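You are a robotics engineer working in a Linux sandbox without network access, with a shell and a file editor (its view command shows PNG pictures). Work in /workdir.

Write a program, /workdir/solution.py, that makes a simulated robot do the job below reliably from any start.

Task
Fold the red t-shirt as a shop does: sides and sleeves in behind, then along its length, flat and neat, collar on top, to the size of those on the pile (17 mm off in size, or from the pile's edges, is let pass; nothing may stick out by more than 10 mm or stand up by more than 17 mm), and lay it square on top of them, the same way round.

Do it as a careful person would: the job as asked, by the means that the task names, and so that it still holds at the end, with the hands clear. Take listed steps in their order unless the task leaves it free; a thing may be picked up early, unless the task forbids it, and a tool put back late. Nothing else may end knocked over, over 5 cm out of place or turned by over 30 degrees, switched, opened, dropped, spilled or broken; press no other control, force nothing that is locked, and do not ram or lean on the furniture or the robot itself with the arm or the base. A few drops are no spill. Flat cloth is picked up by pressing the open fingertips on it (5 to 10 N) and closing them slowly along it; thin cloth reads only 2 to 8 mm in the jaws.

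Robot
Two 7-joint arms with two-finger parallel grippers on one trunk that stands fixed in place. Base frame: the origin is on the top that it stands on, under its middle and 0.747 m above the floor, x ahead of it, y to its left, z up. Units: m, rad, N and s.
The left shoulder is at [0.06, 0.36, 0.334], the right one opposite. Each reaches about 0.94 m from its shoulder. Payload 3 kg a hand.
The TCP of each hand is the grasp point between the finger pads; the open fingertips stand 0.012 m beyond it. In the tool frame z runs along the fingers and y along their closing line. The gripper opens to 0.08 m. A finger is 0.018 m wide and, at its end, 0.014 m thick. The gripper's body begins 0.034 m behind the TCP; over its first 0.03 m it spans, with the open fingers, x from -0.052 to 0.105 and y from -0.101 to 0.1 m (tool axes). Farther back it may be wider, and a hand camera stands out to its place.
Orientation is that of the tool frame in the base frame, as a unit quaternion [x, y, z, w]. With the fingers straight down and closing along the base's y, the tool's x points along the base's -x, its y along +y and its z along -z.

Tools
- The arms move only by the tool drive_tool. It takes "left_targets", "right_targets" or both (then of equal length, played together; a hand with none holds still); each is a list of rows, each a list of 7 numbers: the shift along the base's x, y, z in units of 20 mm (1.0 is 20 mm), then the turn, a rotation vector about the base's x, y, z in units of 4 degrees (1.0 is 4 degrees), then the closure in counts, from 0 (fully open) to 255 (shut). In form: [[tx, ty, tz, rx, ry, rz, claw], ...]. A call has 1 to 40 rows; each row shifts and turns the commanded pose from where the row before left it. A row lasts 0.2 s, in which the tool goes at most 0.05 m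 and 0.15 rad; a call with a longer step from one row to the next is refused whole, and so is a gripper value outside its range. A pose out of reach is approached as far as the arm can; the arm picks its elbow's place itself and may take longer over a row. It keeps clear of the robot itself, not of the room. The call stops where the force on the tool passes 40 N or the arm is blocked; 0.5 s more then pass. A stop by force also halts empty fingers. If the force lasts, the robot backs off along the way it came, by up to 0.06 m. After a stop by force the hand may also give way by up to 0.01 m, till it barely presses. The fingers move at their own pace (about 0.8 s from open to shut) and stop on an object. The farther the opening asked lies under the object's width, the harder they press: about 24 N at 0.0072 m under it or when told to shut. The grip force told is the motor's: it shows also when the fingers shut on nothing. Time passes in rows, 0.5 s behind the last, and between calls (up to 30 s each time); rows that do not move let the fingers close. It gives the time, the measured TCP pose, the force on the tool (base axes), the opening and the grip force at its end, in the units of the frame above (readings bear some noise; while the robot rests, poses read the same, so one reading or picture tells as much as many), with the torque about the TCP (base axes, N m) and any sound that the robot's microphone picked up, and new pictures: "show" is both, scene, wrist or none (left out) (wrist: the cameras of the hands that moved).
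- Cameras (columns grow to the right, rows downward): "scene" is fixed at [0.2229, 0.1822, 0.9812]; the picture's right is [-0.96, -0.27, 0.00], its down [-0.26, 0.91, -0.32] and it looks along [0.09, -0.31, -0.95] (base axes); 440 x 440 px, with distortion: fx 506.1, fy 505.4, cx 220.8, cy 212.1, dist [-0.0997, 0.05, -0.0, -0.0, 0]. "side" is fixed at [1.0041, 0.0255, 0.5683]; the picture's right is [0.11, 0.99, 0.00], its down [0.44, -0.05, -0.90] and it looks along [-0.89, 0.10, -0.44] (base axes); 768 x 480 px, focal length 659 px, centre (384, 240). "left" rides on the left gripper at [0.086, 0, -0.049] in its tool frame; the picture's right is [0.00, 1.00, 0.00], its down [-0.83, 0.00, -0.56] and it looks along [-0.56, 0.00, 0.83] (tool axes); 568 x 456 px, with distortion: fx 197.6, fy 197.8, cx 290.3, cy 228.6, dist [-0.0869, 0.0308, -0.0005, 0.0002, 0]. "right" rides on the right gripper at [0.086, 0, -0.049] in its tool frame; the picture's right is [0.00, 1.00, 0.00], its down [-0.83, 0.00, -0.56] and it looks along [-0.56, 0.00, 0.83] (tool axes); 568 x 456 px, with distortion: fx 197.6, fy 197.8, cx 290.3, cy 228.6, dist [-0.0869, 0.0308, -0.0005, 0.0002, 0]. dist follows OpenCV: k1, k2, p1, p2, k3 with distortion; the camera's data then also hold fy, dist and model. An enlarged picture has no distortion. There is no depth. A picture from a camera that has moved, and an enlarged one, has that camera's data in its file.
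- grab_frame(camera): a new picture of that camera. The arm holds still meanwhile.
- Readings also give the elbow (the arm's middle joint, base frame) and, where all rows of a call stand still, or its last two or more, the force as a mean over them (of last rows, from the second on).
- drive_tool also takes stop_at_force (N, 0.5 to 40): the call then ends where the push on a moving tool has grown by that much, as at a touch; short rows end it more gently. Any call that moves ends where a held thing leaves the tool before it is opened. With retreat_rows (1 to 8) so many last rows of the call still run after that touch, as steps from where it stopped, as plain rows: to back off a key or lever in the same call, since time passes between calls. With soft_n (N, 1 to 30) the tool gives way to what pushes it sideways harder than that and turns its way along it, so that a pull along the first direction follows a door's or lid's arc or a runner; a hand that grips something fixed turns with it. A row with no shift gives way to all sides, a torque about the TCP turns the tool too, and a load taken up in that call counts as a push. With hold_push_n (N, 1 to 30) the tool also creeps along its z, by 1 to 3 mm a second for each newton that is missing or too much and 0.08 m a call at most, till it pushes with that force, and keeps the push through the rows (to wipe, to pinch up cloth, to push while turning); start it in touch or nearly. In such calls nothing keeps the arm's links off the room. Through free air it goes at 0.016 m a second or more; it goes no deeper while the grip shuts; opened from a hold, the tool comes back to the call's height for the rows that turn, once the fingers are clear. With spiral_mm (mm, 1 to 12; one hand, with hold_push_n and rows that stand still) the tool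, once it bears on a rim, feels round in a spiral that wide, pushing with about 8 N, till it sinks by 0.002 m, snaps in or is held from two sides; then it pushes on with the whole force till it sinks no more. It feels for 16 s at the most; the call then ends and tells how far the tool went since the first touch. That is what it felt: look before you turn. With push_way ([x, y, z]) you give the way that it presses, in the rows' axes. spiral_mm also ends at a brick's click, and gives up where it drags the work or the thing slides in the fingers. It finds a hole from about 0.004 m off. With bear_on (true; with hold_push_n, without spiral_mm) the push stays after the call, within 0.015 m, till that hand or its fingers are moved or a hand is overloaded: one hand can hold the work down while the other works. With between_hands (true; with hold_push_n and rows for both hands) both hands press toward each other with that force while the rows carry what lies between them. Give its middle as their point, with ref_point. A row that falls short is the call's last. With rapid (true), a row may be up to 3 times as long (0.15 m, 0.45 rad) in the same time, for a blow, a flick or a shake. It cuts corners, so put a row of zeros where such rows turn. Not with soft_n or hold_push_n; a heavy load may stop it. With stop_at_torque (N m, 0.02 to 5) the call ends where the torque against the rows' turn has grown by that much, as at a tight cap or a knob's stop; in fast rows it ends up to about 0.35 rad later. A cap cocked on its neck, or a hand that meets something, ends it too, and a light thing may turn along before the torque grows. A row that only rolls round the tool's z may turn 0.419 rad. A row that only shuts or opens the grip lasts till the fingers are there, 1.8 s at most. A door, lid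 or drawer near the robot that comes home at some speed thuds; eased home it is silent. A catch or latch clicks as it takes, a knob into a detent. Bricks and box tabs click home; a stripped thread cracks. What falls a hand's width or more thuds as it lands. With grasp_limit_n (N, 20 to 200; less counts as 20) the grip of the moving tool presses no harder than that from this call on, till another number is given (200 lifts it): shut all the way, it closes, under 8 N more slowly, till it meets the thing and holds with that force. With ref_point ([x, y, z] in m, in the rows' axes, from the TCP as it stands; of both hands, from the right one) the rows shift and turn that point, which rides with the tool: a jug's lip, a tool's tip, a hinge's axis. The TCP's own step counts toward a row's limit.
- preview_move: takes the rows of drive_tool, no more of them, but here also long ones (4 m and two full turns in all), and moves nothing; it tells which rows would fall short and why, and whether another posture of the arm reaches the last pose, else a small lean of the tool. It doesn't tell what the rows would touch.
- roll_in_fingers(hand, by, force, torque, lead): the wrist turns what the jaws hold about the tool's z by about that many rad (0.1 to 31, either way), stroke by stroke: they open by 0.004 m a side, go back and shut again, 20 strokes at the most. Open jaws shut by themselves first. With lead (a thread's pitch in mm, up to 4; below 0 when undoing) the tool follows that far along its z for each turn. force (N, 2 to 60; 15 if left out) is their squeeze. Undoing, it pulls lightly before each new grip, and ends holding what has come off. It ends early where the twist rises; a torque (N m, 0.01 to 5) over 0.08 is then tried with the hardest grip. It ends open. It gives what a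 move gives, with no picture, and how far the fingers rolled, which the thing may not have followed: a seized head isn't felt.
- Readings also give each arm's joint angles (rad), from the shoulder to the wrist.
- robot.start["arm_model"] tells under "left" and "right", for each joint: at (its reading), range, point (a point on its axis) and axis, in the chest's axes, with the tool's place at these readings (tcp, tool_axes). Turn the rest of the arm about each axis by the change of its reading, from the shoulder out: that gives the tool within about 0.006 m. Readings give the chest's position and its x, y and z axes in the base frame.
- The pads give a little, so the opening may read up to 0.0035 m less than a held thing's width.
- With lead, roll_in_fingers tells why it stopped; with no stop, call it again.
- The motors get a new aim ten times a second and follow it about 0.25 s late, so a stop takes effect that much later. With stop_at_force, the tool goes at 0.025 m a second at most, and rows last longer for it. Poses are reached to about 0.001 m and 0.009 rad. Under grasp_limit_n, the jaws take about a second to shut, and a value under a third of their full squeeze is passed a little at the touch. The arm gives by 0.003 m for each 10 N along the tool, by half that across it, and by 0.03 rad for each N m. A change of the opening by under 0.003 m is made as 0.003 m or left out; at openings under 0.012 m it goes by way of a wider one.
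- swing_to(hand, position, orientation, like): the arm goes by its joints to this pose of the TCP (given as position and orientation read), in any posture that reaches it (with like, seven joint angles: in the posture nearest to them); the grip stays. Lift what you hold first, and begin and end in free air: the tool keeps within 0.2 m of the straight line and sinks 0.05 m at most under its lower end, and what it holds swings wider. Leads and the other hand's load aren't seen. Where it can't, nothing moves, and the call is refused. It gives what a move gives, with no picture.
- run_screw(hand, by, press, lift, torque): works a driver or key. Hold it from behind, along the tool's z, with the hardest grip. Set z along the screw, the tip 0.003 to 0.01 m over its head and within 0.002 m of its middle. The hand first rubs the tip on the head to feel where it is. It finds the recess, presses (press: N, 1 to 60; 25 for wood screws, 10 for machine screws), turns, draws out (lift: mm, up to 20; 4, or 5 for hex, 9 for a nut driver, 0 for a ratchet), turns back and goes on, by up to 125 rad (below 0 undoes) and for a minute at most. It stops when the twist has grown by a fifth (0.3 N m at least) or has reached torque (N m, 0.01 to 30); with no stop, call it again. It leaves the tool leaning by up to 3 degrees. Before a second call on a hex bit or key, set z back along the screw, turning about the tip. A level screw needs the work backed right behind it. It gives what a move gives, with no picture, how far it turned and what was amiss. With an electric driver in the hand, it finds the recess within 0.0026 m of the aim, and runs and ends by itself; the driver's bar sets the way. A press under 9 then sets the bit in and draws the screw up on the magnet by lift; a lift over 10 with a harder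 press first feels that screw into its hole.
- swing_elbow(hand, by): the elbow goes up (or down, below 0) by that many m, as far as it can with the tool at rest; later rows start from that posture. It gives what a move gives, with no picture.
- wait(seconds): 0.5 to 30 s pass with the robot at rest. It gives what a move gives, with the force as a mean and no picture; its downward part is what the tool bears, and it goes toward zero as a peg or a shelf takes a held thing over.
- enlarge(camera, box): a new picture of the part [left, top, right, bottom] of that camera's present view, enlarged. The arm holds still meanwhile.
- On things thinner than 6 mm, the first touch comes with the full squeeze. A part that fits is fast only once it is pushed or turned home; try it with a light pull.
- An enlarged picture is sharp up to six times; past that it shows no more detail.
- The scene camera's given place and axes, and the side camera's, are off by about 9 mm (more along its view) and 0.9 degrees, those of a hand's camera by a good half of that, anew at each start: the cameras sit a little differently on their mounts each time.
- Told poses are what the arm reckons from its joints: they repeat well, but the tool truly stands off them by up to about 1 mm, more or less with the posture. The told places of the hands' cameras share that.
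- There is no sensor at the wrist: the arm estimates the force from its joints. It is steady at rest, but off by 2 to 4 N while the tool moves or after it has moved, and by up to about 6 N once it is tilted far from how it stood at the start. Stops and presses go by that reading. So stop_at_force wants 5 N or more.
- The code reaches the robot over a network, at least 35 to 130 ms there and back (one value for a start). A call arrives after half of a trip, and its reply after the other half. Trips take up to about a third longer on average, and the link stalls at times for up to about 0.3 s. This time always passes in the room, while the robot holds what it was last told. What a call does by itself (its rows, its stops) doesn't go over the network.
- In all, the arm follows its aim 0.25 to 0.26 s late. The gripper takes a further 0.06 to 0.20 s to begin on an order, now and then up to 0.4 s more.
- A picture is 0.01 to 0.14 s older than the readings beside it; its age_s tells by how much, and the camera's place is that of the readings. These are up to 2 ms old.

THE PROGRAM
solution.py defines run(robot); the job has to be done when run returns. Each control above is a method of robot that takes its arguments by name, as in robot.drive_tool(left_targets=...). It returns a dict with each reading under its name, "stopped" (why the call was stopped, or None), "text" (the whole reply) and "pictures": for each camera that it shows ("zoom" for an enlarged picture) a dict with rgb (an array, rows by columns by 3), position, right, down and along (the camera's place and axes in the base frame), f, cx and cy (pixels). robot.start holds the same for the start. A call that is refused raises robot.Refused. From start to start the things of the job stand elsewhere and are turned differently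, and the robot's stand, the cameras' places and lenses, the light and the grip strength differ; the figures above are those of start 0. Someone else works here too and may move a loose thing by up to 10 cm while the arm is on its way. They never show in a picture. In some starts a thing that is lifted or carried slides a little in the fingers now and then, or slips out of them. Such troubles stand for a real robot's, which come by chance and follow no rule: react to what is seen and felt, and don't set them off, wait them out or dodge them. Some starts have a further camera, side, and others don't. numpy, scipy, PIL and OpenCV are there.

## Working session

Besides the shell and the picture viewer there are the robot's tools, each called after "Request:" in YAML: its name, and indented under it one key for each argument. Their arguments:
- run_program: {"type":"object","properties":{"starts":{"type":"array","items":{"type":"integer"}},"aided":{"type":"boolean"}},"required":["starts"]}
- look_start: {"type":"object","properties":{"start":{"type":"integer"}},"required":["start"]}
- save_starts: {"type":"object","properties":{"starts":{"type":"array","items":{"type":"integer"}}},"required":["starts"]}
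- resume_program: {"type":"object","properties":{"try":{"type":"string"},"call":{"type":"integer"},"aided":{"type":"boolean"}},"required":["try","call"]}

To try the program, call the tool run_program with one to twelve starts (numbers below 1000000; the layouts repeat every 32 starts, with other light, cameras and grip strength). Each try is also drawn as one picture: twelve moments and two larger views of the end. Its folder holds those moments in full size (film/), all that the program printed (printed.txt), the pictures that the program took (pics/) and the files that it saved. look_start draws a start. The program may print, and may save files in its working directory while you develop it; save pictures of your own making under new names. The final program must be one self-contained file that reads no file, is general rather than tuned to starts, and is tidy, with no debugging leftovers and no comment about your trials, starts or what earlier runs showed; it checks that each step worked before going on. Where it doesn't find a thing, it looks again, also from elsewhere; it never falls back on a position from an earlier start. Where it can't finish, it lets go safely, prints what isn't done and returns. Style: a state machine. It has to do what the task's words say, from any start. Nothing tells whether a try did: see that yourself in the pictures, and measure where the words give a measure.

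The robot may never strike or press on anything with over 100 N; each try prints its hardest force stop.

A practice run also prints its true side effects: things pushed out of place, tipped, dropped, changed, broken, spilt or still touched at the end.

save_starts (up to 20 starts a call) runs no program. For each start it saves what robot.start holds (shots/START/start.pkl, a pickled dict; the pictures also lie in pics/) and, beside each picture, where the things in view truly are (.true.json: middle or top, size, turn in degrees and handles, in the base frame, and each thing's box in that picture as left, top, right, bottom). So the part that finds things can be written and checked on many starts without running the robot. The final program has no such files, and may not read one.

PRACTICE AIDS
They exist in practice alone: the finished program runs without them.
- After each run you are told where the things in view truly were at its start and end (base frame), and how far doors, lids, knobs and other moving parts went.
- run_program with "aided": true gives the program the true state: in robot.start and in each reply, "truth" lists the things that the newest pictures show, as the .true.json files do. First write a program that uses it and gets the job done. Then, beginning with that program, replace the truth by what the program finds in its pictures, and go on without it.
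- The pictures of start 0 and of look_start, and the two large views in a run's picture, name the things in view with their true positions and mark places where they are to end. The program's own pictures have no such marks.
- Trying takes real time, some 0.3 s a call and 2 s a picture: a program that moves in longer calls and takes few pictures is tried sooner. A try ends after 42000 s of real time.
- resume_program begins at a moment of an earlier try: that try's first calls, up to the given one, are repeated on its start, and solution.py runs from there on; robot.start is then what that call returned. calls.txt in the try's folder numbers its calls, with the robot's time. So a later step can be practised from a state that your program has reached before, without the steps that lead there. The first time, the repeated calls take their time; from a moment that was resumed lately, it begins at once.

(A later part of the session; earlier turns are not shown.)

```bash
cd /workdir/dev; cat m40_hands.py
```

```text
# ----------------------------------------------------------------------------------------------
# Handling cloth
# ----------------------------------------------------------------------------------------------

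# Heights of the fingertips: on the way to cloth, under its surface for a light push, and above that push to skim it.
HOVER, LIGHT_PUSH, SKIM = 0.09, 0.002, 0.005
# How far the pile stays behind a hand that draws it along.
LAG = 0.008
# How much of a folded shirt is taken between the fingers to carry it, and how far it then hangs down.
BITE, HANGING = 0.07, 0.19
WORK_AREA = ((-0.1, -0.75), (0.75, 0.75))
# Poses of the left hand for a wide view, as place, yaw and pitch; those of the right hand are opposite.
WIDE_VIEWS = (([0.375, 0.3, 0.49], 0, 22), ([0.33, 0.5, 0.47], 35, 10), ([0.36, 0.22, 0.49], -10, 0))


class Grip:
    """Where to pinch, along which heading the fingers close, and by how many degrees that may be off."""

    def __init__(self, place, closing, play=12, opening=0.03, lean=(0.0, 0.0)):
        self.place, self.closing, self.play = np.asarray(place, float), closing, play
        self.opening, self.lean = opening, lean


def part(ways, first, last=None):
    return {hand: w[first:last] for hand, w in ways.items()}


def tip_rise(pitch):
    """How high the middle of a pitched fingertip stands when its edge touches."""
    return 0.008 * abs(math.sin(math.radians(pitch)))


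def touching(way):
    """Where the middle of the fingertips stands when they touch a waypoint's place with their lower edge."""
    return way.tip + at(-0.007 * np.clip(way.pitch / 25, -1, 1) * direction(way.yaw), tip_rise(way.pitch))


def excess(*amounts):
    """The sum of the squares of those amounts that are above zero, in square centimetres."""
    return sum(np.maximum(0, 100 * amount) ** 2 for amount in amounts)


def mirrored(half):
    """The corners round a shape, from those along its left half."""
    return np.vstack([half, np.array(half)[::-1] * [1, -1, 1]])


def filled(corners):
    """Places all over the shape with these corners; further columns are blended along with them."""
    corners = np.array(corners, float)
    rim = np.vstack([np.linspace(a, b, int(norm((b - a)[:2]) / 0.08) + 1, endpoint=False)
                     for a, b in zip(corners, np.roll(corners, -1, axis=0))])
    middle = rim.mean(axis=0)
    return np.vstack([rim, (rim[::2] + middle) / 2, middle])


def scattered(places, prices, count):
    """Up to so many of the places, by price, with no two close together."""
    prices = prices.copy()
    for _ in range(count):
        if prices.min() == np.inf:
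            return
        place = places[prices.argmin()]
        prices[np.linalg.norm(places - place, axis=1) < 0.045] = np.inf
        yield place


class Bench:
    """The robot at its table: looks, finds room, and pinches, carries and lets go of cloth."""

    def __init__(self, robot):
        self.robot, self.body = robot, Body(robot)
        self.table = self.pile = None
        self.missed = []
        self.camera_shifts = {hand: np.zeros(3) for hand in HANDS}
        self.camera_turns = {hand: np.zeros(3) for hand in HANDS}

    def set_pile(self, pile):
        self.pile = self.body.pile = pile

    # Looking

    def picture(self, hand, data=None):
        picture = Picture(data or self.robot.grab_frame(camera=hand)["pictures"][hand])
        picture.correct(self.body.measured(hand), self.camera_shifts[hand], self.camera_turns[hand])
        return picture

    def enlarged(self, hand, picture, points):
        pixels = np.clip(picture.project(points), 0, picture.size)
        box = np.r_[pixels.min(axis=0), pixels.max(axis=0)].astype(int)
        if (box[2:] - box[:2]).min() < 20:
            return picture
        return self.picture(hand, self.robot.enlarge(camera=hand, box=box.tolist())["pictures"]["zoom"])

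    def go(self, ways):
        """Takes empty hands to these waypoints, one for each."""
        ways = {h: [w] for h, w in ways.items() if norm(self.body.now[h].pose[:3] - w.tip) > 0.01}
        if ways:
            self.begin(self.body.plan([ways]))

    def view(self, place, yaw, pitch):
        """Takes the left hand to this pose, and the right one opposite."""
        self.go({h: Way(np.multiply(place, [1, SIDE[h], 1]), yaw * SIDE[h], pitch, give=EXACT) for h in HANDS})

    def rest(self):
        """Takes the hands to where they see the table from the mast to its edge."""
        deep = np.interp(self.table.far, [0.52, 0.68], [0, 1])
        self.view(rest_place("left") + 0.08 * deep * UP, 0, 18 - 3 * deep)

    def stand_aside(self, hand):
        self.go({hand: Way(np.array([0.31, 0.58 * SIDE[hand], 0.3]), 40 * SIDE[hand], 10, give=EXACT)})

    def look(self, thickness=0.005):
        """The outline of the red shirt on the table, seen by both hands."""
        height = self.table.height + thickness
        self.rest()
        for next_view in (*WIDE_VIEWS, None):
            pictures = {h: self.picture(h) for h in HANDS}
            rough = Outline(pictures.values(), is_red, height, self.table, Grid(*WORK_AREA, 0.005))
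            if rough.area > 0.006:
                low, high = rough.points.min(axis=0) - 0.05, rough.points.max(axis=0) + 0.05
                corners = np.array([[x, y, height] for x in (low[0], high[0]) for y in (low[1], high[1])])
                outline = Outline([self.enlarged(h, p, corners) for h, p in pictures.items()],
                                  is_red, height, self.table, Grid(low, high, 0.0015))
                if outline.area > 0.006:
                    return outline
            if next_view:
                self.view(*next_view)
        raise Lost("the red t-shirt is not in sight")

    def look_down(self, place, height, shifts=(0.0,)):
        """Close pictures of this place from above, with a hand shifted sideways by so much for each."""
        hand = self.nearest_first(place)[0]
        bearing = heading(place - self.body.arms[hand].foot)
        plan = self.body.plan([{hand: [Way(at(Frame(place, yaw).place([0.063, shift]), height + 0.25), yaw, 18, give=EXACT)
                                       for shift in shifts]} for yaw in bearing + np.array([0, 30, -30, 70, -70])])
        corners = np.array([at(place + 0.2 * direction(a), height) for a in range(0, 360, 30)])
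        self.begin(plan)
        pictures = [self.enlarged(hand, self.picture(hand), corners)]
        for way in plan.ways[hand][1:]:
            self.check(self.body.move({hand: [way]}))
            pictures.append(self.enlarged(hand, self.picture(hand), corners))
        return pictures

    def look_at_pile(self, *colours, pictures=None):
        """The outline of what lies on the pile, for each of these colours."""
        middle, top = self.pile.middle, self.pile.top
        pictures, grid = pictures or self.look_down(middle, top), Grid(middle - 0.2, middle + 0.2, 0.0015)
        return [Outline(pictures, colour, top + 0.011, self.table, grid) for colour in colours]

    def unmoved(self, outline, hand, place):
        """Whether the hand's camera still sees the outline round this place."""
        grid = Grid(place[:2] - 0.08, place[:2] + 0.08, 0.002)
        picture = self.picture(hand)
        rgb, seen = grid.flatten(picture, outline.height)
        seen &= picture.unhidden(np.dstack([grid.xy, np.full(grid.shape, outline.height)])) & outline.shows(grid.xy)
        inside = seen & (outline.grid.sample(outline.plain, grid.xy) > 0.012)
        outside = seen & (outline.depth(grid.xy) < -0.02)
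        if not outside.any():
            return True
        red = is_red(*tones(rgb, outside))
        return (inside & ~red).sum() <= 0.15 * inside.sum() and (outside & red).sum() <= 0.15 * outside.sum()

    # Finding room

    def awkward(self, hand, xy, height):
        """A rough price for bringing the fingertips to these places."""
        arms = self.body.arms
        own, other, mast = (np.linalg.norm(xy - p, axis=-1) for p in (arms[hand].foot, arms[OTHER[hand]].foot, 0))
        passing = (xy[..., 0] - arms[hand].foot[0]) / own * norm(arms["left"].foot - arms["right"].foot)
        amounts = [np.interp(height, [0.1, 0.33], [0.235, 0.15]) - own, (own - 0.74) / 3, own - 0.86, 0.22 - other,
                   (0.16 - passing) * (own > 0.65),
                   np.interp(height, [0.1, 0.2], [0.16, 0.13]) - mast, (0.1 - self.pile.beside(xy)) * (height < 0.04)]
        return (excess(*amounts, *[xy @ normal + 0.12 - far for normal, far in self.body.walls])
                + 0.05 * (height < 0.1) * excess(0.31 - own, 0.25 - mast))

    def crowded(self, xy, margin=0.0, overhang=0.0):
        """A rough price for laying cloth at these places."""
        return excess(0.015 + margin - overhang - self.table.inset(xy),
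                      *[0.03 + margin + xy @ outward - far for outward, far in self.table.sides],
                      2 * (0.015 + margin - self.pile.beside(xy)),
                      5 * (0.075 + margin - np.linalg.norm(xy, axis=-1)),
                      1.5 * (margin - beside_plates(xy)))

    def sites(self, angles, cloth, hands, price=None, count=3):
        """The frames that leave the most room, the best one first.

        In the frame's own axes, cloth lists the corners with the overhang allowed there, and hands lists
        each hand's places with their heights. price adds to that, by origin and angle.
        """
        origins = Grid((0.0, -0.5), (0.68, 0.5), 0.0125).xy.reshape(-1, 2)
        angles, cloth = np.array(angles, float), filled(cloth)
        cloth[-1, 2] = -0.07  # with its middle near the edge, cloth slides off the table
        prices = np.zeros((len(angles), len(origins)))
        for row, angle in zip(prices, angles):
            turn = Frame((0, 0), angle)
            row += 0.5 * self.crowded(origins[:, None] + turn.place(cloth[:, :2]), overhang=cloth[:, 2]).sum(axis=1)
            good = row < row.min() + 150
            row[good] += price(origins[good], angle) if price else 0
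            for hand, places in hands.items():
                places = np.array(places, float)
                row[good] += self.awkward(hand, origins[good, None] + turn.place(places[:, :2]), places[:, 2]).sum(axis=1)
            row[~good] = np.inf
        found, dearest = [], 2 * prices.min() + 30
        while len(found) < count and prices.min() < dearest:
            i, j = np.unravel_index(prices.argmin(), prices.shape)
            found.append(Frame(origins[j], angles[i]))
            prices[np.ix_(np.abs(wrap(angles - angles[i])) < 12, np.linalg.norm(origins - origins[j], axis=1) < 0.03)] = np.inf
        return found

    def routes(self, shifts, cloth=None):
        """For each of these shifts of the pile, a price for drawing it there and the shift at which the route bends."""
        rim = self.pile.frame.place(packet_pattern()[::4])
        bends = shifts[:, None] * [[0.5, 0.5], [1, 0], [0, 1], [1, 0.4], [0.4, 1]]
        plate_gap, prices = min(beside_plates(rim).min() - 0.003, 0.01), 0
        for stop in (bends / 3, 2 * bends / 3, bends, *(bends + share * (shifts[:, None] - bends) for share in (0.3, 0.6, 1))):
            rims = rim + stop[:, :, None]
            prices += excess(plate_gap - beside_plates(rims), 0.07 - np.linalg.norm(rims, axis=-1),
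                             -0.03 - self.table.inset(rims), cloth.depth(rims) + 0.02 if cloth else 0).max(axis=-1)
        prices += 0.5 * excess(0.004 - self.table.inset(rims)).max(axis=-1)
        prices = 20 * prices + 30 * (np.linalg.norm(bends, axis=-1) + np.linalg.norm(shifts[:, None] - bends, axis=-1))
        return prices.min(axis=1), bends[np.arange(len(shifts)), prices.argmin(axis=1)]

    def open_place(self, hand):
        """The middle of the free part of the table."""
        ring = [[*(0.15 * direction(a)), 0] for a in range(0, 360, 45)]
        return self.sites([0], ring, {hand: [[0, 0, 0]]},
                          lambda origins, _: 20 * np.linalg.norm(origins - [0.32, 0], axis=1), 1)[0].origin

    # Moving

    @staticmethod
    def check(stopped):
        if stopped:
            raise Trouble(f"a move was stopped: {stopped}")

    def begin(self, plan):
        """Takes the hands to the start of a plan, by way of free air where they are hemmed in."""
        for escape in (self.lift, self.withdraw):
            with contextlib.suppress(NoWay):
                return self.check(self.body.begin(plan))
            escape()
        return self.check(self.body.begin(plan))

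    def easy_grip(self, hand, place, opening, lean=(0.0, 0.0)):
        """A grip for which the hand may stand as it suits the arm."""
        return Grip(place, heading(place - self.body.arms[hand].foot) + 90, 60, opening, lean)

    def pinching(self, grips, carry, level=None):
        """The ways to take these grips, carry them along these waypoints and let go: one for each turn of the hands."""
        level, choices = self.table.height if level is None else level, []
        for hand, grip in grips.items():
            bearing = heading(grip.place - self.body.arms[hand].foot)
            end = next(way.tip for way in reversed(carry[hand]) if way.tip is not None)
            leave = [Way(claw=claw_for(grip.opening)), Way(end + 0.03 * UP),
                     Way(end + 0.05 * UP + 0.06 * unit(rest_place(hand) - end), give=FREE)]
            choices.append([[Way(at(grip.place, level + HOVER), bearing + turn, give=(grip.play, 20, 0), lean=grip.lean),
                             Way(at(grip.place, level + 0.03)), Way(at(grip.place, level), claw=claw_for(grip.opening))]
                            + carry[hand] + leave
                            for turn in sorted((wrap(grip.closing + k - bearing) for k in (90, -90)), key=abs)])
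        return [dict(zip(grips, ways)) for ways in itertools.product(*choices)]

    def folding(self, spans, closing, thickness):
        """The ways to fold with both hands. Each span is a place to pinch and the place to lay it on."""
        def apart(start):
            outward = start - spans[:, 0].mean(axis=0)
            return np.interp(norm(outward), [0.06, 0.13], [22, 0]) * unit(outward)

        def grip(start, end):
            """Both fingers bear, the outer one a little more. After a miss they close the other way, and from wider apart."""
            misses = self.misses(start)
            square = direction(closing + 90 + 90 * misses * (norm(apart(start)) < 5))
            return Grip(start, heading(square) - 90, 15, 0.026 + 0.006 * misses,
                        apart(start) @ square * square + 1.5 * unit(start - end))

        def arc(start, end):
            middle, level = (start + end) / 2, self.table.height + 0.008
            ways = [Way(at(middle + (start - middle) * math.cos(a), level + 0.75 * norm(start - middle) * math.sin(a)),
                        speed=0.15) for a in np.radians([45, 90, 135])]
            ways[1].give, ways[1].lean = (15, 20, 20), apart(start)
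            return ways + [Way(at(end, self.table.height + thickness), give=(15, 20, 12),
                               lean=20 * unit(end - start) + apart(start), speed=0.12)]

        orders = sorted((dict(zip(HANDS, np.array(order))) for order in (spans, spans[::-1])),
                        key=lambda order: sum(self.awkward(h, span, 0).sum() - 20 * SIDE[h] * span[0, 1]
                                              for h, span in order.items()))
        return [ways for order in orders for ways in self.pinching(
            {h: grip(*span) for h, span in order.items()}, {h: arc(*span) for h, span in order.items()})]

    def sliding(self, places, frame, goal):
        """The ways to slide cloth from one frame to another with both hands, on two of these places of its own."""
        turn, middle = wrap(goal.angle - frame.angle), places.mean(axis=0)
        steps = int(abs(turn) // 15) + 1
        paths = np.array([frame.toward(goal, share, middle).place(places) for share in np.linspace(0, 1, steps + 1)])
        left, right = ((self.awkward(h, paths, 0) + excess(0.035 - self.table.inset(paths))).max(axis=0) for h in HANDS)
        apart = paths[:, :, None] - paths[:, None]
        prices = left[:, None] + right + (0.3 * excess(0.24 - np.linalg.norm(apart, axis=-1))
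                                          + 0.02 * excess(0.15 - apart[..., 1])).max(axis=0)
        # Cloth that trails behind a hand stays smooth; far ahead of both hands it wrinkles.
        drifts = Frame((0, 0), frame.angle + turn / 2).own(paths[-1, ::3] - paths[0, ::3])
        drifts /= np.maximum(np.linalg.norm(drifts, axis=1, keepdims=True), 0.05)
        offsets = places[::3] - places[:, None]
        ahead = (np.linalg.norm(offsets, axis=-1) * np.linalg.norm(drifts, axis=1) + (offsets * drifts).sum(axis=-1)) / 2
        prices += 3 * excess(np.minimum(ahead[:, None], ahead) - 0.05).mean(axis=-1)
        options = []
        for pair in zip(*np.unravel_index(np.argsort(prices, axis=None)[:9:4], prices.shape)):
            options += self.pinching(
                {h: Grip(paths[0, i], heading(paths[:, i].mean(axis=0) - self.body.arms[h].foot) + 90 - turn / 2, 60, 0.02)
                 for h, i in zip(HANDS, pair)},
                {h: [Way(at(place, self.table.height), spin=turn / steps, speed=0.1) for place in paths[1:, i]]
                 for h, i in zip(HANDS, pair)})
        return options

    def stroking(self, frame, flap, width, half=BODY):
        """The ways to stroke open a flap of this width, while the other hand holds the shirt down from behind."""
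        rim, way = FLAPS[flap]
        first, last = frame.place(rim.mean(axis=0) + np.outer([-min(2 * width + 0.035, 0.275), 0.025], way))
        opening = min(0.7 * norm(rim[-1] - rim[0]), 0.075)
        level, along, options = self.table.height, unit(last - first), []
        holds = frame.place(Grid((0.025, 0.04 - half), (0.22 + 0.11 * abs(way[1]), half - 0.03), 0.02).xy.reshape(-1, 2))
        gaps = np.linalg.norm(first - holds, axis=1) + 1e-6
        prices = (0.3 * excess(0.24 - gaps) + 0.1 * excess(0.93 - (first - holds) @ along / gaps)
                  + excess(0.04 - self.table.inset(holds)))
        for hand in self.nearest_first(last):
            holder = OTHER[hand]
            crossed = 0.02 * excess(0.1 - SIDE[holder] * (holds - first)[:, 1])
            for hold in scattered(holds, prices + crossed + self.awkward(holder, holds, 0), 2):
                options += self.pinching(
                    {holder: self.easy_grip(holder, hold, 0.05), hand: Grip(first, heading(along) + 90, 12, opening, 5 * along)},
                    {holder: [Way(at(hold, level))] * 2,
                     hand: [Way(at(place, level + SKIM), speed=0.1) for place in (first, last)]})
        return options

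    def laying(self, frame, level, pile, hands=HANDS):
        """The ways to lift a folded shirt by its fold and lay it on a pile, collar end first.

        The pinches reach in as far as the sleeves, so that the side folds don't swing open as it hangs.
        """
        goal, hang = pile.frame, pile.top + HANGING
        turn = wrap(goal.angle - frame.angle)
        halfway = Frame((frame.place([0.08, 0]) + goal.place([0.225, 0])) / 2, frame.angle + turn / 2)
        halfway.origin[0] = max(halfway.origin[0], 0.3)
        steps = [(frame, 0.04, level + 0.1, 0, 15), (frame, 0.08, hang + 0.03, 0, 25),
                 (halfway, 0, hang + 0.04, turn / 2, 30), (goal, 0.225, hang + 0.03, turn / 2, 35),
                 (goal, 0.215, hang, 0, 35), (goal, 0.12, hang - 0.095, 0, 30), (goal, BITE - 0.024, pile.top + 0.014, 0, 12)]
        grips, ways = {}, {}
        for hand in hands:
            side = SIDE[hand] * np.sign(goal.axes[1, 1]) * (len(hands) - 1)
            grips[hand] = Grip(frame.place([BITE / 2 - 0.004, 0.05 * side]), frame.angle, 3 + 7 * abs(side),
                               BITE + 0.008, 15 * side * frame.axes[1])
            ways[hand] = [Way(at(site.place([along, 0.05 * side]), height), give=(3 * abs(side), 12, roll), spin=spin,
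                              lean=20 * side * site.axes[1], speed=0.15, rows=3) for site, along, height, spin, roll in steps]
        return self.pinching(grips, ways, level)

    def dragging(self, legs):
        """The ways to draw the pile through these shifts, by a hand on its top."""
        places, top = self.pile.middle + np.array(legs), self.pile.top
        return [ways for hand in self.nearest_first(places[0]) for ways in self.pinching(
            {hand: Grip(self.pile.middle, heading(places[0] - self.body.arms[hand].foot) + 90, 60, 0.075)},
            {hand: [Way(at(place, top), speed=0.08) for place in places]}, top)]

    def patting(self, place, opening):
        """The ways to press on the top of the pile at this place, with the fingers across it."""
        return [ways for hand in self.nearest_first(place) for ways in self.pinching(
            {hand: Grip(place, self.pile.frame.angle + 90, 10, opening)}, {hand: [Way(at(place, self.pile.top))]}, self.pile.top)]

    def nearest_first(self, place):
        return sorted(HANDS, key=lambda hand: norm(place - self.body.arms[hand].foot))

    def cost(self, options, enough=14.0, pile=None):
        """The cost of the easiest of these moves with the pile standing so; infinite where there is no way."""
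        self.body.pile = pile or self.pile
        try:
            return self.body.plan(options, enough).cost
        except NoWay:
            return math.inf
        finally:
            self.body.pile = self.pile

    def holds(self, hand):
        return self.body.now[hand].claw == SHUT and self.body.opening(hand) > 0.0008

    def misses(self, place):
        """How often a pinch near this place has taken no cloth since the last one that held."""
        return min(3, sum(norm(place - missed) < 0.07 for missed in self.missed))

    def yielded(self, hand):
        """How far the fingertips stand above the place that they are told."""
        return self.body.tip(hand)[2] - self.body.now[hand].pose[2]

    def press(self, ways, thickness):
        """Goes gently down toward these waypoints till the fingertips bear on cloth of at most this thickness.

        The push is felt by how far the arm gives. Gives the places to tell the hands for a light push. These
        always lie above the table top, on which the closing fingers would judder.
        """
        body = self.body
        floors = {h: touching(w) for h, w in ways.items()}
        self.check(body.move({h: [Way(floors[h] + (thickness + left) * UP, claw=w.claw, speed=speed)
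                                  for left, speed in ((0.024, 0.15), (0.009, 0.04), (0.004, 0.013))] for h, w in ways.items()}))
        unloaded, free = {h: np.clip(self.yielded(h), -0.004, 0.001) for h in ways}, body.last
        lowest = {h: self.table.height + tip_rise(w.pitch) + 0.0005 - unloaded[h] for h, w in ways.items()}

        def bears(hand):
            force = body.last[hand + "_ft_force"][2] - free[hand + "_ft_force"][2]
            return (self.yielded(hand) - unloaded[hand] > (0.0008 if force > 2 else 0.0016)
                    or body.now[hand].pose[2] < lowest[hand] + 0.0002)

        for _ in range(round((thickness + 0.02) / 0.0025)):
            steps = {h: [Way(at(floors[h], max(body.now[h].pose[2] - 0.0025, lowest[h])))] for h in ways if not bears(h)}
            if not steps:
                return {h: at(floors[h], max(body.tip(h)[2] - unloaded[h] - LIGHT_PUSH, lowest[h])) for h in ways}
            if body.fell_short():
                break
            self.check(body.move(steps))
        raise Trouble("the fingertips found nothing to bear on")

    def touch(self, plan, outline, thickness):
        """Sets the fingertips on the cloth as planned, unless it has been moved. Gives the places for a light push."""
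        self.begin(plan)
        if outline and not all(self.unmoved(outline, hand, w[2].tip) for hand, w in plan.ways.items()):
            raise Trouble("the t-shirt is no longer where it was seen")
        return self.press({h: w[2] for h, w in plan.ways.items()}, thickness)

    def pinch(self, plan, outline, thickness):
        """Takes the grips of a plan. Gives the rest of the plan."""
        body, tips = self.body, self.touch(plan, outline, thickness)
        for _ in range(4):
            openings = np.arange(max(map(body.opening, tips)), 0.012, -0.006)
            # Cloth that buckles between the closing fingers may stop the move.
            stopped = body.move({h: [Way(tip, claw=claw_for(opening)) for opening in openings]
                                 + [Way(claw=SHUT), Way(tip + 0.011 * UP)] for h, tip in tips.items()})
            if not stopped:
                break
        self.check(stopped)
        empty = [tip[:2] for hand, tip in tips.items() if not self.holds(hand)]
        self.missed = self.missed + empty if empty else []
        if empty:
            raise Trouble("a pinch took no cloth")
        return part(plan.ways, 3)

    def push(self, plan, outline, thickness, deeper=0.0):
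        """Sets the open fingertips on cloth and takes them along a plan from that height."""
        tips = self.touch(plan, outline, thickness)
        ways = {h: [Way(w.tip + tip - plan.ways[h][2].tip - deeper * UP, w.yaw, w.pitch, w.roll, EXACT, speed=w.speed)
                    for w in plan.ways[h][2:]] for h, tip in tips.items()}
        self.check(self.body.move(part(ways, 0, -3), jolts=3))
        self.leave(ways)

    def drag(self, shift, thickness, cloth=None):
        """Draws the pile along by this shift, round the outline of cloth on the table."""
        bend = self.routes(shift[None], cloth)[1][0]
        self.stand_aside(self.nearest_first(self.pile.middle + bend)[1])
        self.push(self.body.plan(self.dragging((bend, shift + LAG * unit(shift - bend)))), None, thickness, LIGHT_PUSH)
        self.set_pile(self.pile.moved(shift))

    def carry(self, ways):
        """Carries the pinched cloth along the rest of a plan and lets go of it."""
        self.check(self.body.move(part(ways, 0, -3)))
        if not all(self.holds(hand) for hand in ways):
            raise Trouble("the cloth slipped out of the fingers")
        self.leave(ways)

    def leave(self, ways):
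        """Makes the last steps of a plan, which open the hands and lift them, as far as there is room."""
        self.check(self.try_moves(part(ways, -3, last) for last in (None, -1, -2)))

    def try_moves(self, moves):
        """Makes the first of these moves that there is room for."""
        for ways in moves:
            try:
                return self.body.move(ways)
            except NoWay:
                continue
        return None

    def let_go(self):
        """Puts down on the table whatever is held, opens the hands and lifts them clear."""
        body, level = self.body, self.table.height
        holding = [h for h in HANDS if self.holds(h)]
        if holding and max(body.tip(h)[2] for h in holding) > level + 0.05:
            middle = np.mean([body.tip(h) for h in holding], axis=0)
            shift = at(self.open_place(holding[0]) - middle[:2], 0)
            self.try_moves({h: [Way(body.tip(h) + share * shift, give=FREE),
                                Way(at(body.tip(h) + share * shift, level + height), give=FREE)] for h in holding}
                           for height in (0.05, 0.1) for share in (1.0, 0.7, 0.4))
        body.move({h: [Way(claw=claw_for(0.04))] for h in HANDS})
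        self.lift()

    def lift(self):
        """Raises the hands that are low, and takes them apart."""
        body = self.body
        for hand in sorted(HANDS, key=lambda h: -body.tip(h)[2]):
            tip = body.tip(hand)
            outward, apart = unit(tip[:2] - body.arms[hand].foot), unit((tip - body.tip(OTHER[hand]))[:2])
            shifts = 0.04 * apart, 0.06 * outward, 0.1 * direction(0), -0.08 * outward
            self.try_moves({hand: [Way(tip + at(shift, 0.1) / 4), Way(at(tip[:2] + shift, body.table + height), give=give)]}
                           for height in (0.2, 0.1) if body.table + height > tip[2] + 0.02
                           for give in (FREE, None) for shift in shifts)

    def withdraw(self):
        """Takes each hand toward a place in front of its own shoulder, in the posture that the arm has."""
        for hand in HANDS:
            tip, home = self.body.tip(hand), np.array([0.36, 0.42 * SIDE[hand], 0.38])
            self.try_moves({hand: [Way(tip + share * (home - tip), give=FREE)]} for share in (1.0, 0.6, 0.3))
```

```bash
cd /workdir/dev; cat m30_sight.py; cat c2.py; cat mk.py; cat sm.sh; cat t7.py
```

```text
def tones(rgb, ground):
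    """The colours in units of the table top's, which is the bright part of the given cells."""
    values = rgb[ground].astype(np.float32)
    white = np.median(values[values[:, 1] >= np.percentile(values[:, 1], 80)], axis=0)
    return np.moveaxis((cv2.GaussianBlur(rgb.astype(np.float32), (0, 0), 0.7) + 3) / (white + 3), 2, 0)


def is_red(red, green, blue):
    return (red > 1.32 * green) & (red > 1.28 * blue) & (green * green < 1.3 * red * blue)


def is_blue(red, green, blue):
    return (blue > 1.35 * red) & (blue > 1.16 * green)


def is_red_or_blue(*tone):
    return is_red(*tone) | is_blue(*tone)


def largest_patch(mask):
    """The largest connected part of a mask, with its holes filled."""
    mask = cv2.morphologyEx(mask.astype(np.uint8), cv2.MORPH_OPEN, np.ones((3, 3), np.uint8))
    contours = cv2.findContours(mask, cv2.RETR_EXTERNAL, cv2.CHAIN_APPROX_SIMPLE)[0]
    patch = np.zeros_like(mask)
    if contours:
        cv2.drawContours(patch, [max(contours, key=cv2.contourArea)], 0, 1, -1)
    return patch > 0


# ----------------------------------------------------------------------------------------------
# Shapes
#
# A place on a shirt is two numbers: how far up from the hem, and how far to the left of the middle.
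# ----------------------------------------------------------------------------------------------

BODY, SHOULDER, LENGTH = 0.156, 0.419, 0.436
SLEEVE_TIP = np.array([0.33, 0.248])
HALF_SHIRT = np.array([[0, BODY], [0.253, BODY], [0.25, 0.199], SLEEVE_TIP, [0.384, 0.16], [0.421, 0.07],
                       [LENGTH, 0.054], [0.425, 0.03]])
# The parts of the upper edge that may lie folded over: places along each, and the way to stroke it open.
FLAPS = [(np.linspace([0.425, -0.05], [0.425, 0.05], 9), direction(0))] + [
    (np.linspace(first, last, 9) * [1, side], direction(side * way)) for side in (1, -1)
    for first, last, way in (([0.418, 0.075], [0.37, 0.18], 20), ([0.325, 0.243], [0.275, 0.213], 95))]
PACKET = np.array([0.22, 0.18])


def pattern(right=-1.0, left=1.0, bottom=0.0):
    """Points evenly spread round a t-shirt that is cut off at these lines."""
    corners = np.vstack([HALF_SHIRT, HALF_SHIRT[::-1] * [1, -1]])
    for column, bound, sign in ((1, right, 1), (1, left, -1), (0, bottom, 1)):
        kept = []
        for a, b in zip(corners, np.roll(corners, -1, axis=0)):
            in_a, in_b = sign * (a[column] - bound), sign * (b[column] - bound)
            kept += [a] if in_a >= 0 else []
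            kept += [a + (b - a) * in_a / (in_a - in_b)] if in_a * in_b < 0 else []
        corners = np.array(kept)
    corners = np.vstack([corners, corners[:1]])
    run = np.r_[0, np.cumsum(np.linalg.norm(np.diff(corners, axis=0), axis=1))]
    marks = np.arange(0, run[-1], 0.006)
    return np.c_[np.interp(marks, run, corners[:, 0]), np.interp(marks, run, corners[:, 1])]


def packet_pattern(size=PACKET):
    """Points round a folded t-shirt, counted from the middle of its fold."""
    return pattern(-size[1] / 2, size[1] / 2, LENGTH - size[0]) - [LENGTH - size[0], 0]


class Frame:
    """A shirt's own axes on the table: the origin, the heading from hem to collar, and the scales."""

    def __init__(self, origin, angle, scale=(1.0, 1.0)):
        self.origin, self.angle, self.scale = np.array(origin, float), float(angle), np.array(scale, float)
        self.axes = np.array([direction(angle), direction(angle + 90)])

    def place(self, own):
        return self.origin + (np.asarray(own, float) * self.scale) @ self.axes

    def own(self, xy):
        return (np.asarray(xy, float)[..., :2] - self.origin) @ self.axes.T / self.scale

    def toward(self, goal, share, pivot):
        """The frame so far on the way to another, with this place of its own going straight."""
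        turned = Frame((1 - share) * self.place(pivot) + share * goal.place(pivot),
                       self.angle + share * wrap(goal.angle - self.angle))
        return Frame(turned.place(-pivot), turned.angle)


class Outline:
    """A patch of one colour on a level plane, as far as all the pictures agree on it."""

    def __init__(self, pictures, colour, height, table, grid):
        self.grid, self.height = grid, height
        on_table = table.covers(grid.xy)
        self.seen, coloured, ruled_out = np.zeros((3, *grid.shape), bool)
        for picture in pictures:
            rgb, seen = grid.flatten(picture, height)
            seen &= on_table & picture.unhidden(np.dstack([grid.xy, np.full(grid.shape, height)]))
            if seen.any():
                mask = seen & colour(*tones(rgb, seen))
                coloured |= mask
                ruled_out |= seen & ~ndimage.binary_fill_holes(mask)
                self.seen |= seen
        self.mask = largest_patch(self.seen & ~ruled_out)
        self.area = self.mask.sum() * grid.cell ** 2
        self.points, self.print_points = grid.xy[self.mask], grid.xy[self.mask & ~coloured]
        self.printed = len(self.print_points) * grid.cell ** 2
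        self.middle = self.points.mean(axis=0) if self.area else None
        inside, outside, self.in_view, self.plain = (
            grid.cell * (cv2.distanceTransform(m.astype(np.uint8), cv2.DIST_L2, 5) - 0.5)
            for m in (self.mask | ~self.seen, ~self.mask, self.seen, self.mask & coloured))
        self.depths = np.where(self.mask, inside, -outside)

    def depth(self, xy):
        """How far inside the patch these places are."""
        return self.grid.sample(self.depths, xy, -0.1)

    def shows(self, xy):
        return self.grid.sample(self.in_view, xy) > 0.006

    def agreement(self, xy, within=0.007):
        """For each of these places, how well it lies on the outline, from 0 to 1; unseen ones count a half."""
        return np.where(self.shows(xy), np.exp(-(self.depth(xy) / within) ** 2), 0.5)

    def refine(self, frame, points):
        """The frame near this one in which the points lie best on the outline."""
        middle = points.mean(axis=0)

        def framed(x):
            trial = Frame((0, 0), frame.angle + 300 * x[2], frame.scale * (1 + 5 * x[3:]))
            return Frame(frame.place(middle) + x[:2] - trial.place(middle), trial.angle, trial.scale)

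        def gaps(x):
            trial = framed(x)
            xy = trial.place(points)
            return np.r_[self.depth(xy) * self.shows(xy), np.repeat(0.015 * (trial.scale - 1), 8)]

        x = np.zeros(5)
        for softness in (0.01, 0.003):
            x = optimize.least_squares(gaps, x, loss="cauchy", f_scale=softness, x_scale=0.01, max_nfev=15).x
        return framed(x)

    def fit(self, points, angles=range(0, 360, 4)):
        """The frame in which a pattern lies best on the outline, going by its lower edge."""
        angles, cells, bottom = np.array(angles, float), self.points[::5], points[:, 0].min()
        low = points[points[:, 0] < bottom + 0.05, 1]
        frames = []
        for angle in angles:
            own = Frame((0, 0), angle).own(cells)
            edge = np.percentile(own[:, 0], 2) - 0.006
            across = np.percentile(own[own[:, 0] < edge + 0.05, 1], [2, 98]).mean()
            frames.append(Frame(Frame((0, 0), angle).place([edge - bottom, across - (low.min() + low.max()) / 2]), angle))
        scores = np.array([self.agreement(f.place(points), 0.014).mean() for f in frames])
        best = []
        while len(best) < 4 and scores.max() > 0:
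            best.append(self.refine(frames[scores.argmax()], points))
            scores[np.abs(wrap(angles - angles[scores.argmax()])) < 25] = 0
        return max(best, key=lambda f: self.agreement(f.place(points), 0.005).mean() - np.abs(f.scale - 1).sum())

    def hem(self):
        """The frame of a t-shirt whose hem lies flat on the robot's side of the patch; None if there is no such hem."""
        points = pattern()[pattern()[:, 0] < 0.06]
        frame = self.fit(points, range(-60, 61, 4))
        agreement, parts = self.agreement(frame.place(points), 0.01), np.sign(points[:, 1]) * (points[:, 0] > 0.004)
        fits = all(agreement[parts == part].mean() > 0.8 for part in (-1, 0, 1)) and abs(frame.scale[1] - 1) < 0.08
        return Frame(frame.origin, frame.angle) if fits else None

    def hull(self):
        return cv2.convexHull(self.points.astype(np.float32))[:, 0]

    def tip(self, place, inset):
        """A place to pinch the corner near this place, and the heading in which that corner points."""
        near = self.points[np.linalg.norm(self.points - place, axis=1) < 0.04]
        outward = unit(place - near.mean(axis=0))
        return place - inset * outward, heading(outward)

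    def edge(self, frame, axis, side, first, last):
        """The frame's own places on the edge that faces along one of its axes, from first to last on the other."""
        own = frame.own(self.points)
        slices = [own[np.abs(own[:, 1 - axis] - mark) < 0.003] for mark in np.arange(first, last, 0.006)]
        places = np.reshape([cells[np.argmax(side * cells[:, axis])] for cells in slices if len(cells)], (-1, 2))
        return places[self.shows(frame.place(places))]

    def shortfall(self, places, way):
        """How far the patch ends short of each of these places, going along this way; zero where that end is not in view."""
        backs = np.arange(0, 0.26, 0.003)
        short = backs[(self.depth(places[:, None] - np.outer(backs, way)) > 0).argmax(axis=1)]
        return short * self.shows(places - np.outer(short, way))

    def farthest(self, place):
        return self.points[np.linalg.norm(self.points - place, axis=1).argmax()]


# ----------------------------------------------------------------------------------------------
# The table and the pile
# ----------------------------------------------------------------------------------------------

# The plates under the arms: the middle of the left one, and half their size.
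PLATE, PLATE_HALF = np.array([0.03, 0.36]), np.array([0.13, 0.10])
# How far under its top a folded shirt is widest.
ROUNDING = 0.009


def box_distance(offsets, half):
    beyond = np.abs(offsets) - half
    return np.linalg.norm(np.maximum(beyond, 0), axis=-1) + np.minimum(beyond.max(axis=-1), 0)


def beside_plates(xy):
    return box_distance(np.stack([xy[..., 0], np.abs(xy[..., 1])], -1) - PLATE, PLATE_HALF)


class Table:
    """The top that the robot stands on: its height, its front edge and its sides."""

    def __init__(self, pictures, height):
        self.height = height
        grid, slopes = Grid((-0.1, -0.9), (0.9, 0.9), 0.004), []
        for picture in pictures:
            rgb, seen = grid.flatten(picture, self.height)
            tone = cv2.GaussianBlur(np.log(rgb.astype(np.float32) + 12), (0, 0), 1.0)
            slopes.append((*np.gradient(tone, axis=(0, 1)), cv2.erode(seen.astype(np.uint8), grid.disc(0.012))))

        def nearest_edge(angles, fars, along, contrast=0.06):
            """Heading and distance of the nearest long straight edge, and how clear it is."""
            score = np.zeros((len(angles), len(fars)))
            for row, normal in zip(score, map(direction, angles)):
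                cells = np.round(grid.index(fars[:, None, None] * normal + along[:, None] * perp(normal))).astype(int)
                cells = tuple(np.moveaxis(np.clip(cells, 0, np.array(grid.shape) - 1), 2, 0))
                edges = [(np.linalg.norm(dx[cells] * normal[0] + dy[cells] * normal[1], axis=-1)
                          - 2 * np.linalg.norm(dy[cells] * normal[0] - dx[cells] * normal[1], axis=-1)) * seen[cells]
                         for dx, dy, seen in slopes]
                row += np.clip(np.max(edges, axis=0) / contrast, 0, 1).mean(axis=1)
            profile = score.max(axis=0)
            first = int(np.argmax(profile > 0.7 * profile.max()))
            peak = first + int(np.argmax(profile[first:first + 8]))
            return angles[np.argmax(score[:, peak])], fars[peak], profile[peak]

        along = np.arange(-0.42, 0.421, 0.012)
        angle, far, _ = nearest_edge(np.arange(-45, 45.1), np.arange(0.24, 0.86, 0.004), along)
        angle, self.far, _ = nearest_edge(angle + np.arange(-2, 2.1, 0.25), far + np.arange(-0.012, 0.03, 0.002), along, 1.0)
        self.normal, self.sides, self.leeway = direction(angle), [], math.inf
        for side in (1, -1):
            outward = side * perp(self.normal)
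            least = PLATE * [1, side] @ outward + 0.08
            _, far, clear = nearest_edge([heading(outward)], np.arange(least + 0.03, 0.82, 0.004),
                                         -side * (self.far - np.arange(0.02, 0.3, 0.008)))
            self.sides.append((outward, far if clear > 0.6 else least))

    def inset(self, xy):
        return self.far - np.asarray(xy)[..., :2] @ self.normal

    def settle_sides(self, places):
        """Moves the sides out as far as these places, which are known to be on the top, and disregards all beyond."""
        self.sides, self.leeway = [(outward, max(far, (places @ outward).max())) for outward, far in self.sides], 0.05

    def covers(self, xy):
        return np.all([self.inset(xy) > 0.002] + [xy @ outward < far + self.leeway for outward, far in self.sides], axis=0)


class Pile:
    """The folded shirts: the height of their top, and its frame with the origin in the middle of the fold."""

    def __init__(self, pictures, table):
        wide = Grid((-0.1, -0.85), (0.8, 0.85), 0.005)
        found = max((Outline([p], is_blue, table.height + 0.05, table, wide) for p in pictures), key=lambda o: o.area)
        if found.area < 0.02:
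            raise Trouble("the pile is not in sight")
        self.middle, self.top = found.middle, table.height + 0.06
        self.measure(pictures, table)

    def measure(self, pictures, table):
        outline = Outline(pictures, is_blue, self.top - ROUNDING, table, Grid(self.middle - 0.25, self.middle + 0.25, 0.0015))
        if outline.area < 0.02:
            raise Trouble("the pile is not in sight")
        fitted = outline.fit(packet_pattern())
        frame = Frame(fitted.origin, fitted.angle)
        own = frame.own(outline.points)
        self.size = np.ptp(own, axis=0)
        self.frame = Frame(frame.place(own.min(axis=0) + [0, self.size[1] / 2]), frame.angle)
        self.middle = self.frame.place([self.size[0] / 2, 0])

    def surface(self, pictures, lowest, highest):
        """Points all over the pile, short of its rim, with their heights above its top."""
        points = relief(pictures, Grid(self.middle - 0.17, self.middle + 0.17, 0.0012), self.top + np.arange(lowest, highest, 0.001))
        return points[self.beside(points) < -0.022] - self.top * UP

    def moved(self, shift):
        """The pile as it would stand after this shift."""
        pile = copy.copy(self)
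        pile.frame, pile.middle = Frame(self.frame.origin + shift, self.frame.angle), self.middle + shift
        return pile

    def overhang(self, xy):
        """How far these places reach beyond the fold and the right side, and beyond the collar and the left side."""
        own = self.frame.own(xy) - [self.size[0] / 2, 0]
        return np.array([-own.min(axis=0), own.max(axis=0)]) - self.size / 2

    def beside(self, xy):
        return box_distance(self.frame.own(xy) - [self.size[0] / 2, 0], self.size / 2 + 0.006)

    def distance(self, points):
        return np.maximum(self.beside(points), points[..., 2] - self.top)
def views(job):
    b=job.body; p=job.bench.pile; h=job.bench.nearest_first(p.middle)[0]; r=job.bench.robot
    note('pile',p.middle,p.frame.angle,p.size,p.top); note(r.T); n=0
    for a in (0,-45*SIDE[h],90*SIDE[h],-80*SIDE[h]):
        try: peek(job,h,at(p.middle+0.27*direction(a),p.top+0.12),p.middle,-38); shoot(job,h,at(p.middle,p.top),0.15); n+=1
        except Trouble as e: pass
        if n>1: break
def go(job):
    try: job.run()
    except Halt: note('HALT')
    if job.outline is not None and job.bench.pile.beside(job.outline.middle)<0.02 or 'back in' in job.undone: job.bench.look_at_pile(is_red); views(job)
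"""mk.py [final] | [CONF-expr] [TRY n] [extra.py]: builds solution.py (n = Spy number of a move call with a snapshot)"""
import sys,glob,pickle,zlib,base64,os,re
os.chdir('/workdir/dev'); src=''.join(open(f).read() for f in sorted(glob.glob('m[0-9]*.py'))); a=sys.argv[1:]
if a[:1]!=['final']:
    snaps={}; extra=''.join(open(x).read() for x in a if x.endswith('.py')); a=[x for x in a if not x.endswith('.py')]
    if len(a)>2:
        d=pickle.load(open(f'../runs/{a[1]}/snaps.pkl','rb'))[int(a[2])]; snaps[d['t']]=base64.b64encode(zlib.compress(pickle.dumps(d))).decode()
        L=pickle.load(open(f'../runs/{a[1]}/log.pkl','rb')); n=len(open(f'../runs/{a[1]}/calls.txt').read().strip().split('\n')); print('resume',a[1],'at call',n-len(L)+int(a[2]),d['state'])
    src+=open('x_dev.py').read()+open('x_run.py').read()+extra+f'\nCONF=dict({a[0] if a else ""})\nSNAPS={snaps!r}\n'
open('../solution.py','w').write(src)
# sm.sh RUN: one line of states for each try
for d in /workdir/runs/$1_start*; do echo "== $(basename $d): $(grep '^#\|^END\|HALT\|CRASH' $d/notes.txt | awk '/^#/{ if($3=="inspect") printf "(%s) ",$9; else if($3!~/survey|gauge|align_cameras|make_room|check_folds|measure_pile|finish/) printf "%s:%s ",$3,substr($2,3,length($2)-3); next}{printf "%s ",$0}' | sed 's/fold_//g;s/lay_by_//g;s/_out//g')"; grep '^PRINT\|^TEXT\|Error' $d/notes.txt | sed "s,^TEXT [0-9]*,TEXT," | cut -c1-150 | uniq -c; done
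"""t7.py run...: strip and packet widths"""
from ov import *
ims=[]
for run in sys.argv[1:]:
    sn=snaps(run)
    for n,ps,b,T,grips in looks(run):
        if not T or not grips and T['lies_open']>0.3: continue
        k=min([k for k in sn if k>=n+8],default=None); J=sn[max(k for k in sn if k<=n)]['job']
        if len(J['edges'])<2: continue
        im,o=draw(ps,b,T,grips); strip=o.area>0.055; pat=S.pattern(-.087,.087) if strip else S.packet_pattern(S.FOLDED)
        f=o.fit(pat,J['frame'].angle+np.arange(-40,41,4)); f=S.Frame(f.origin,f.angle); own=f.own(o.points); xs=(.02,.1,.2,.3,.38) if strip else (.02,.07,.12,.17)
        print(run,n,'size',(1000*np.ptp(own,axis=0)).round(),[(round(1000*q.min()),round(1000*q.max())) for x in xs for q in [own[np.abs(own[:,0]-x)<.006,1]] if len(q)],'N',(1000*f.own(T['neck'])).round(),'top',round(T['top_z']-b['table'].height,3),'grips',[(1000*f.own(g[:2])).round().tolist() for g in grips])
        g=S.Grid((-0.03,-0.13),(0.47 if strip else 0.28,0.13),0.0008); xy=f.place(g.xy); p=min(ps,key=lambda p:S.norm(p.position[:2]-o.middle)); px=p.project(np.dstack([xy,np.full(g.shape,o.height+(0 if strip else .007))])).astype(np.float32)
        im=cv2.remap(p.rgb,px[...,0],px[...,1],cv2.INTER_LINEAR)
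        for P in grips:
            d=S.direction(P[3]+90)*0.018; cv2.line(im,*[tuple(np.int32(g.index(f.own(q))[::-1])) for q in(P[:2]-d,P[:2]+d)],(0,255,255),2)
        out=np.zeros((626,326,3),np.uint8); im=im[:626,:326]; out[:im.shape[0],:im.shape[1]]=im; ims.append((np.ascontiguousarray(out[::-1,::-1]),f'{run} {n}'))
sheet(ims,6,250,480)
```

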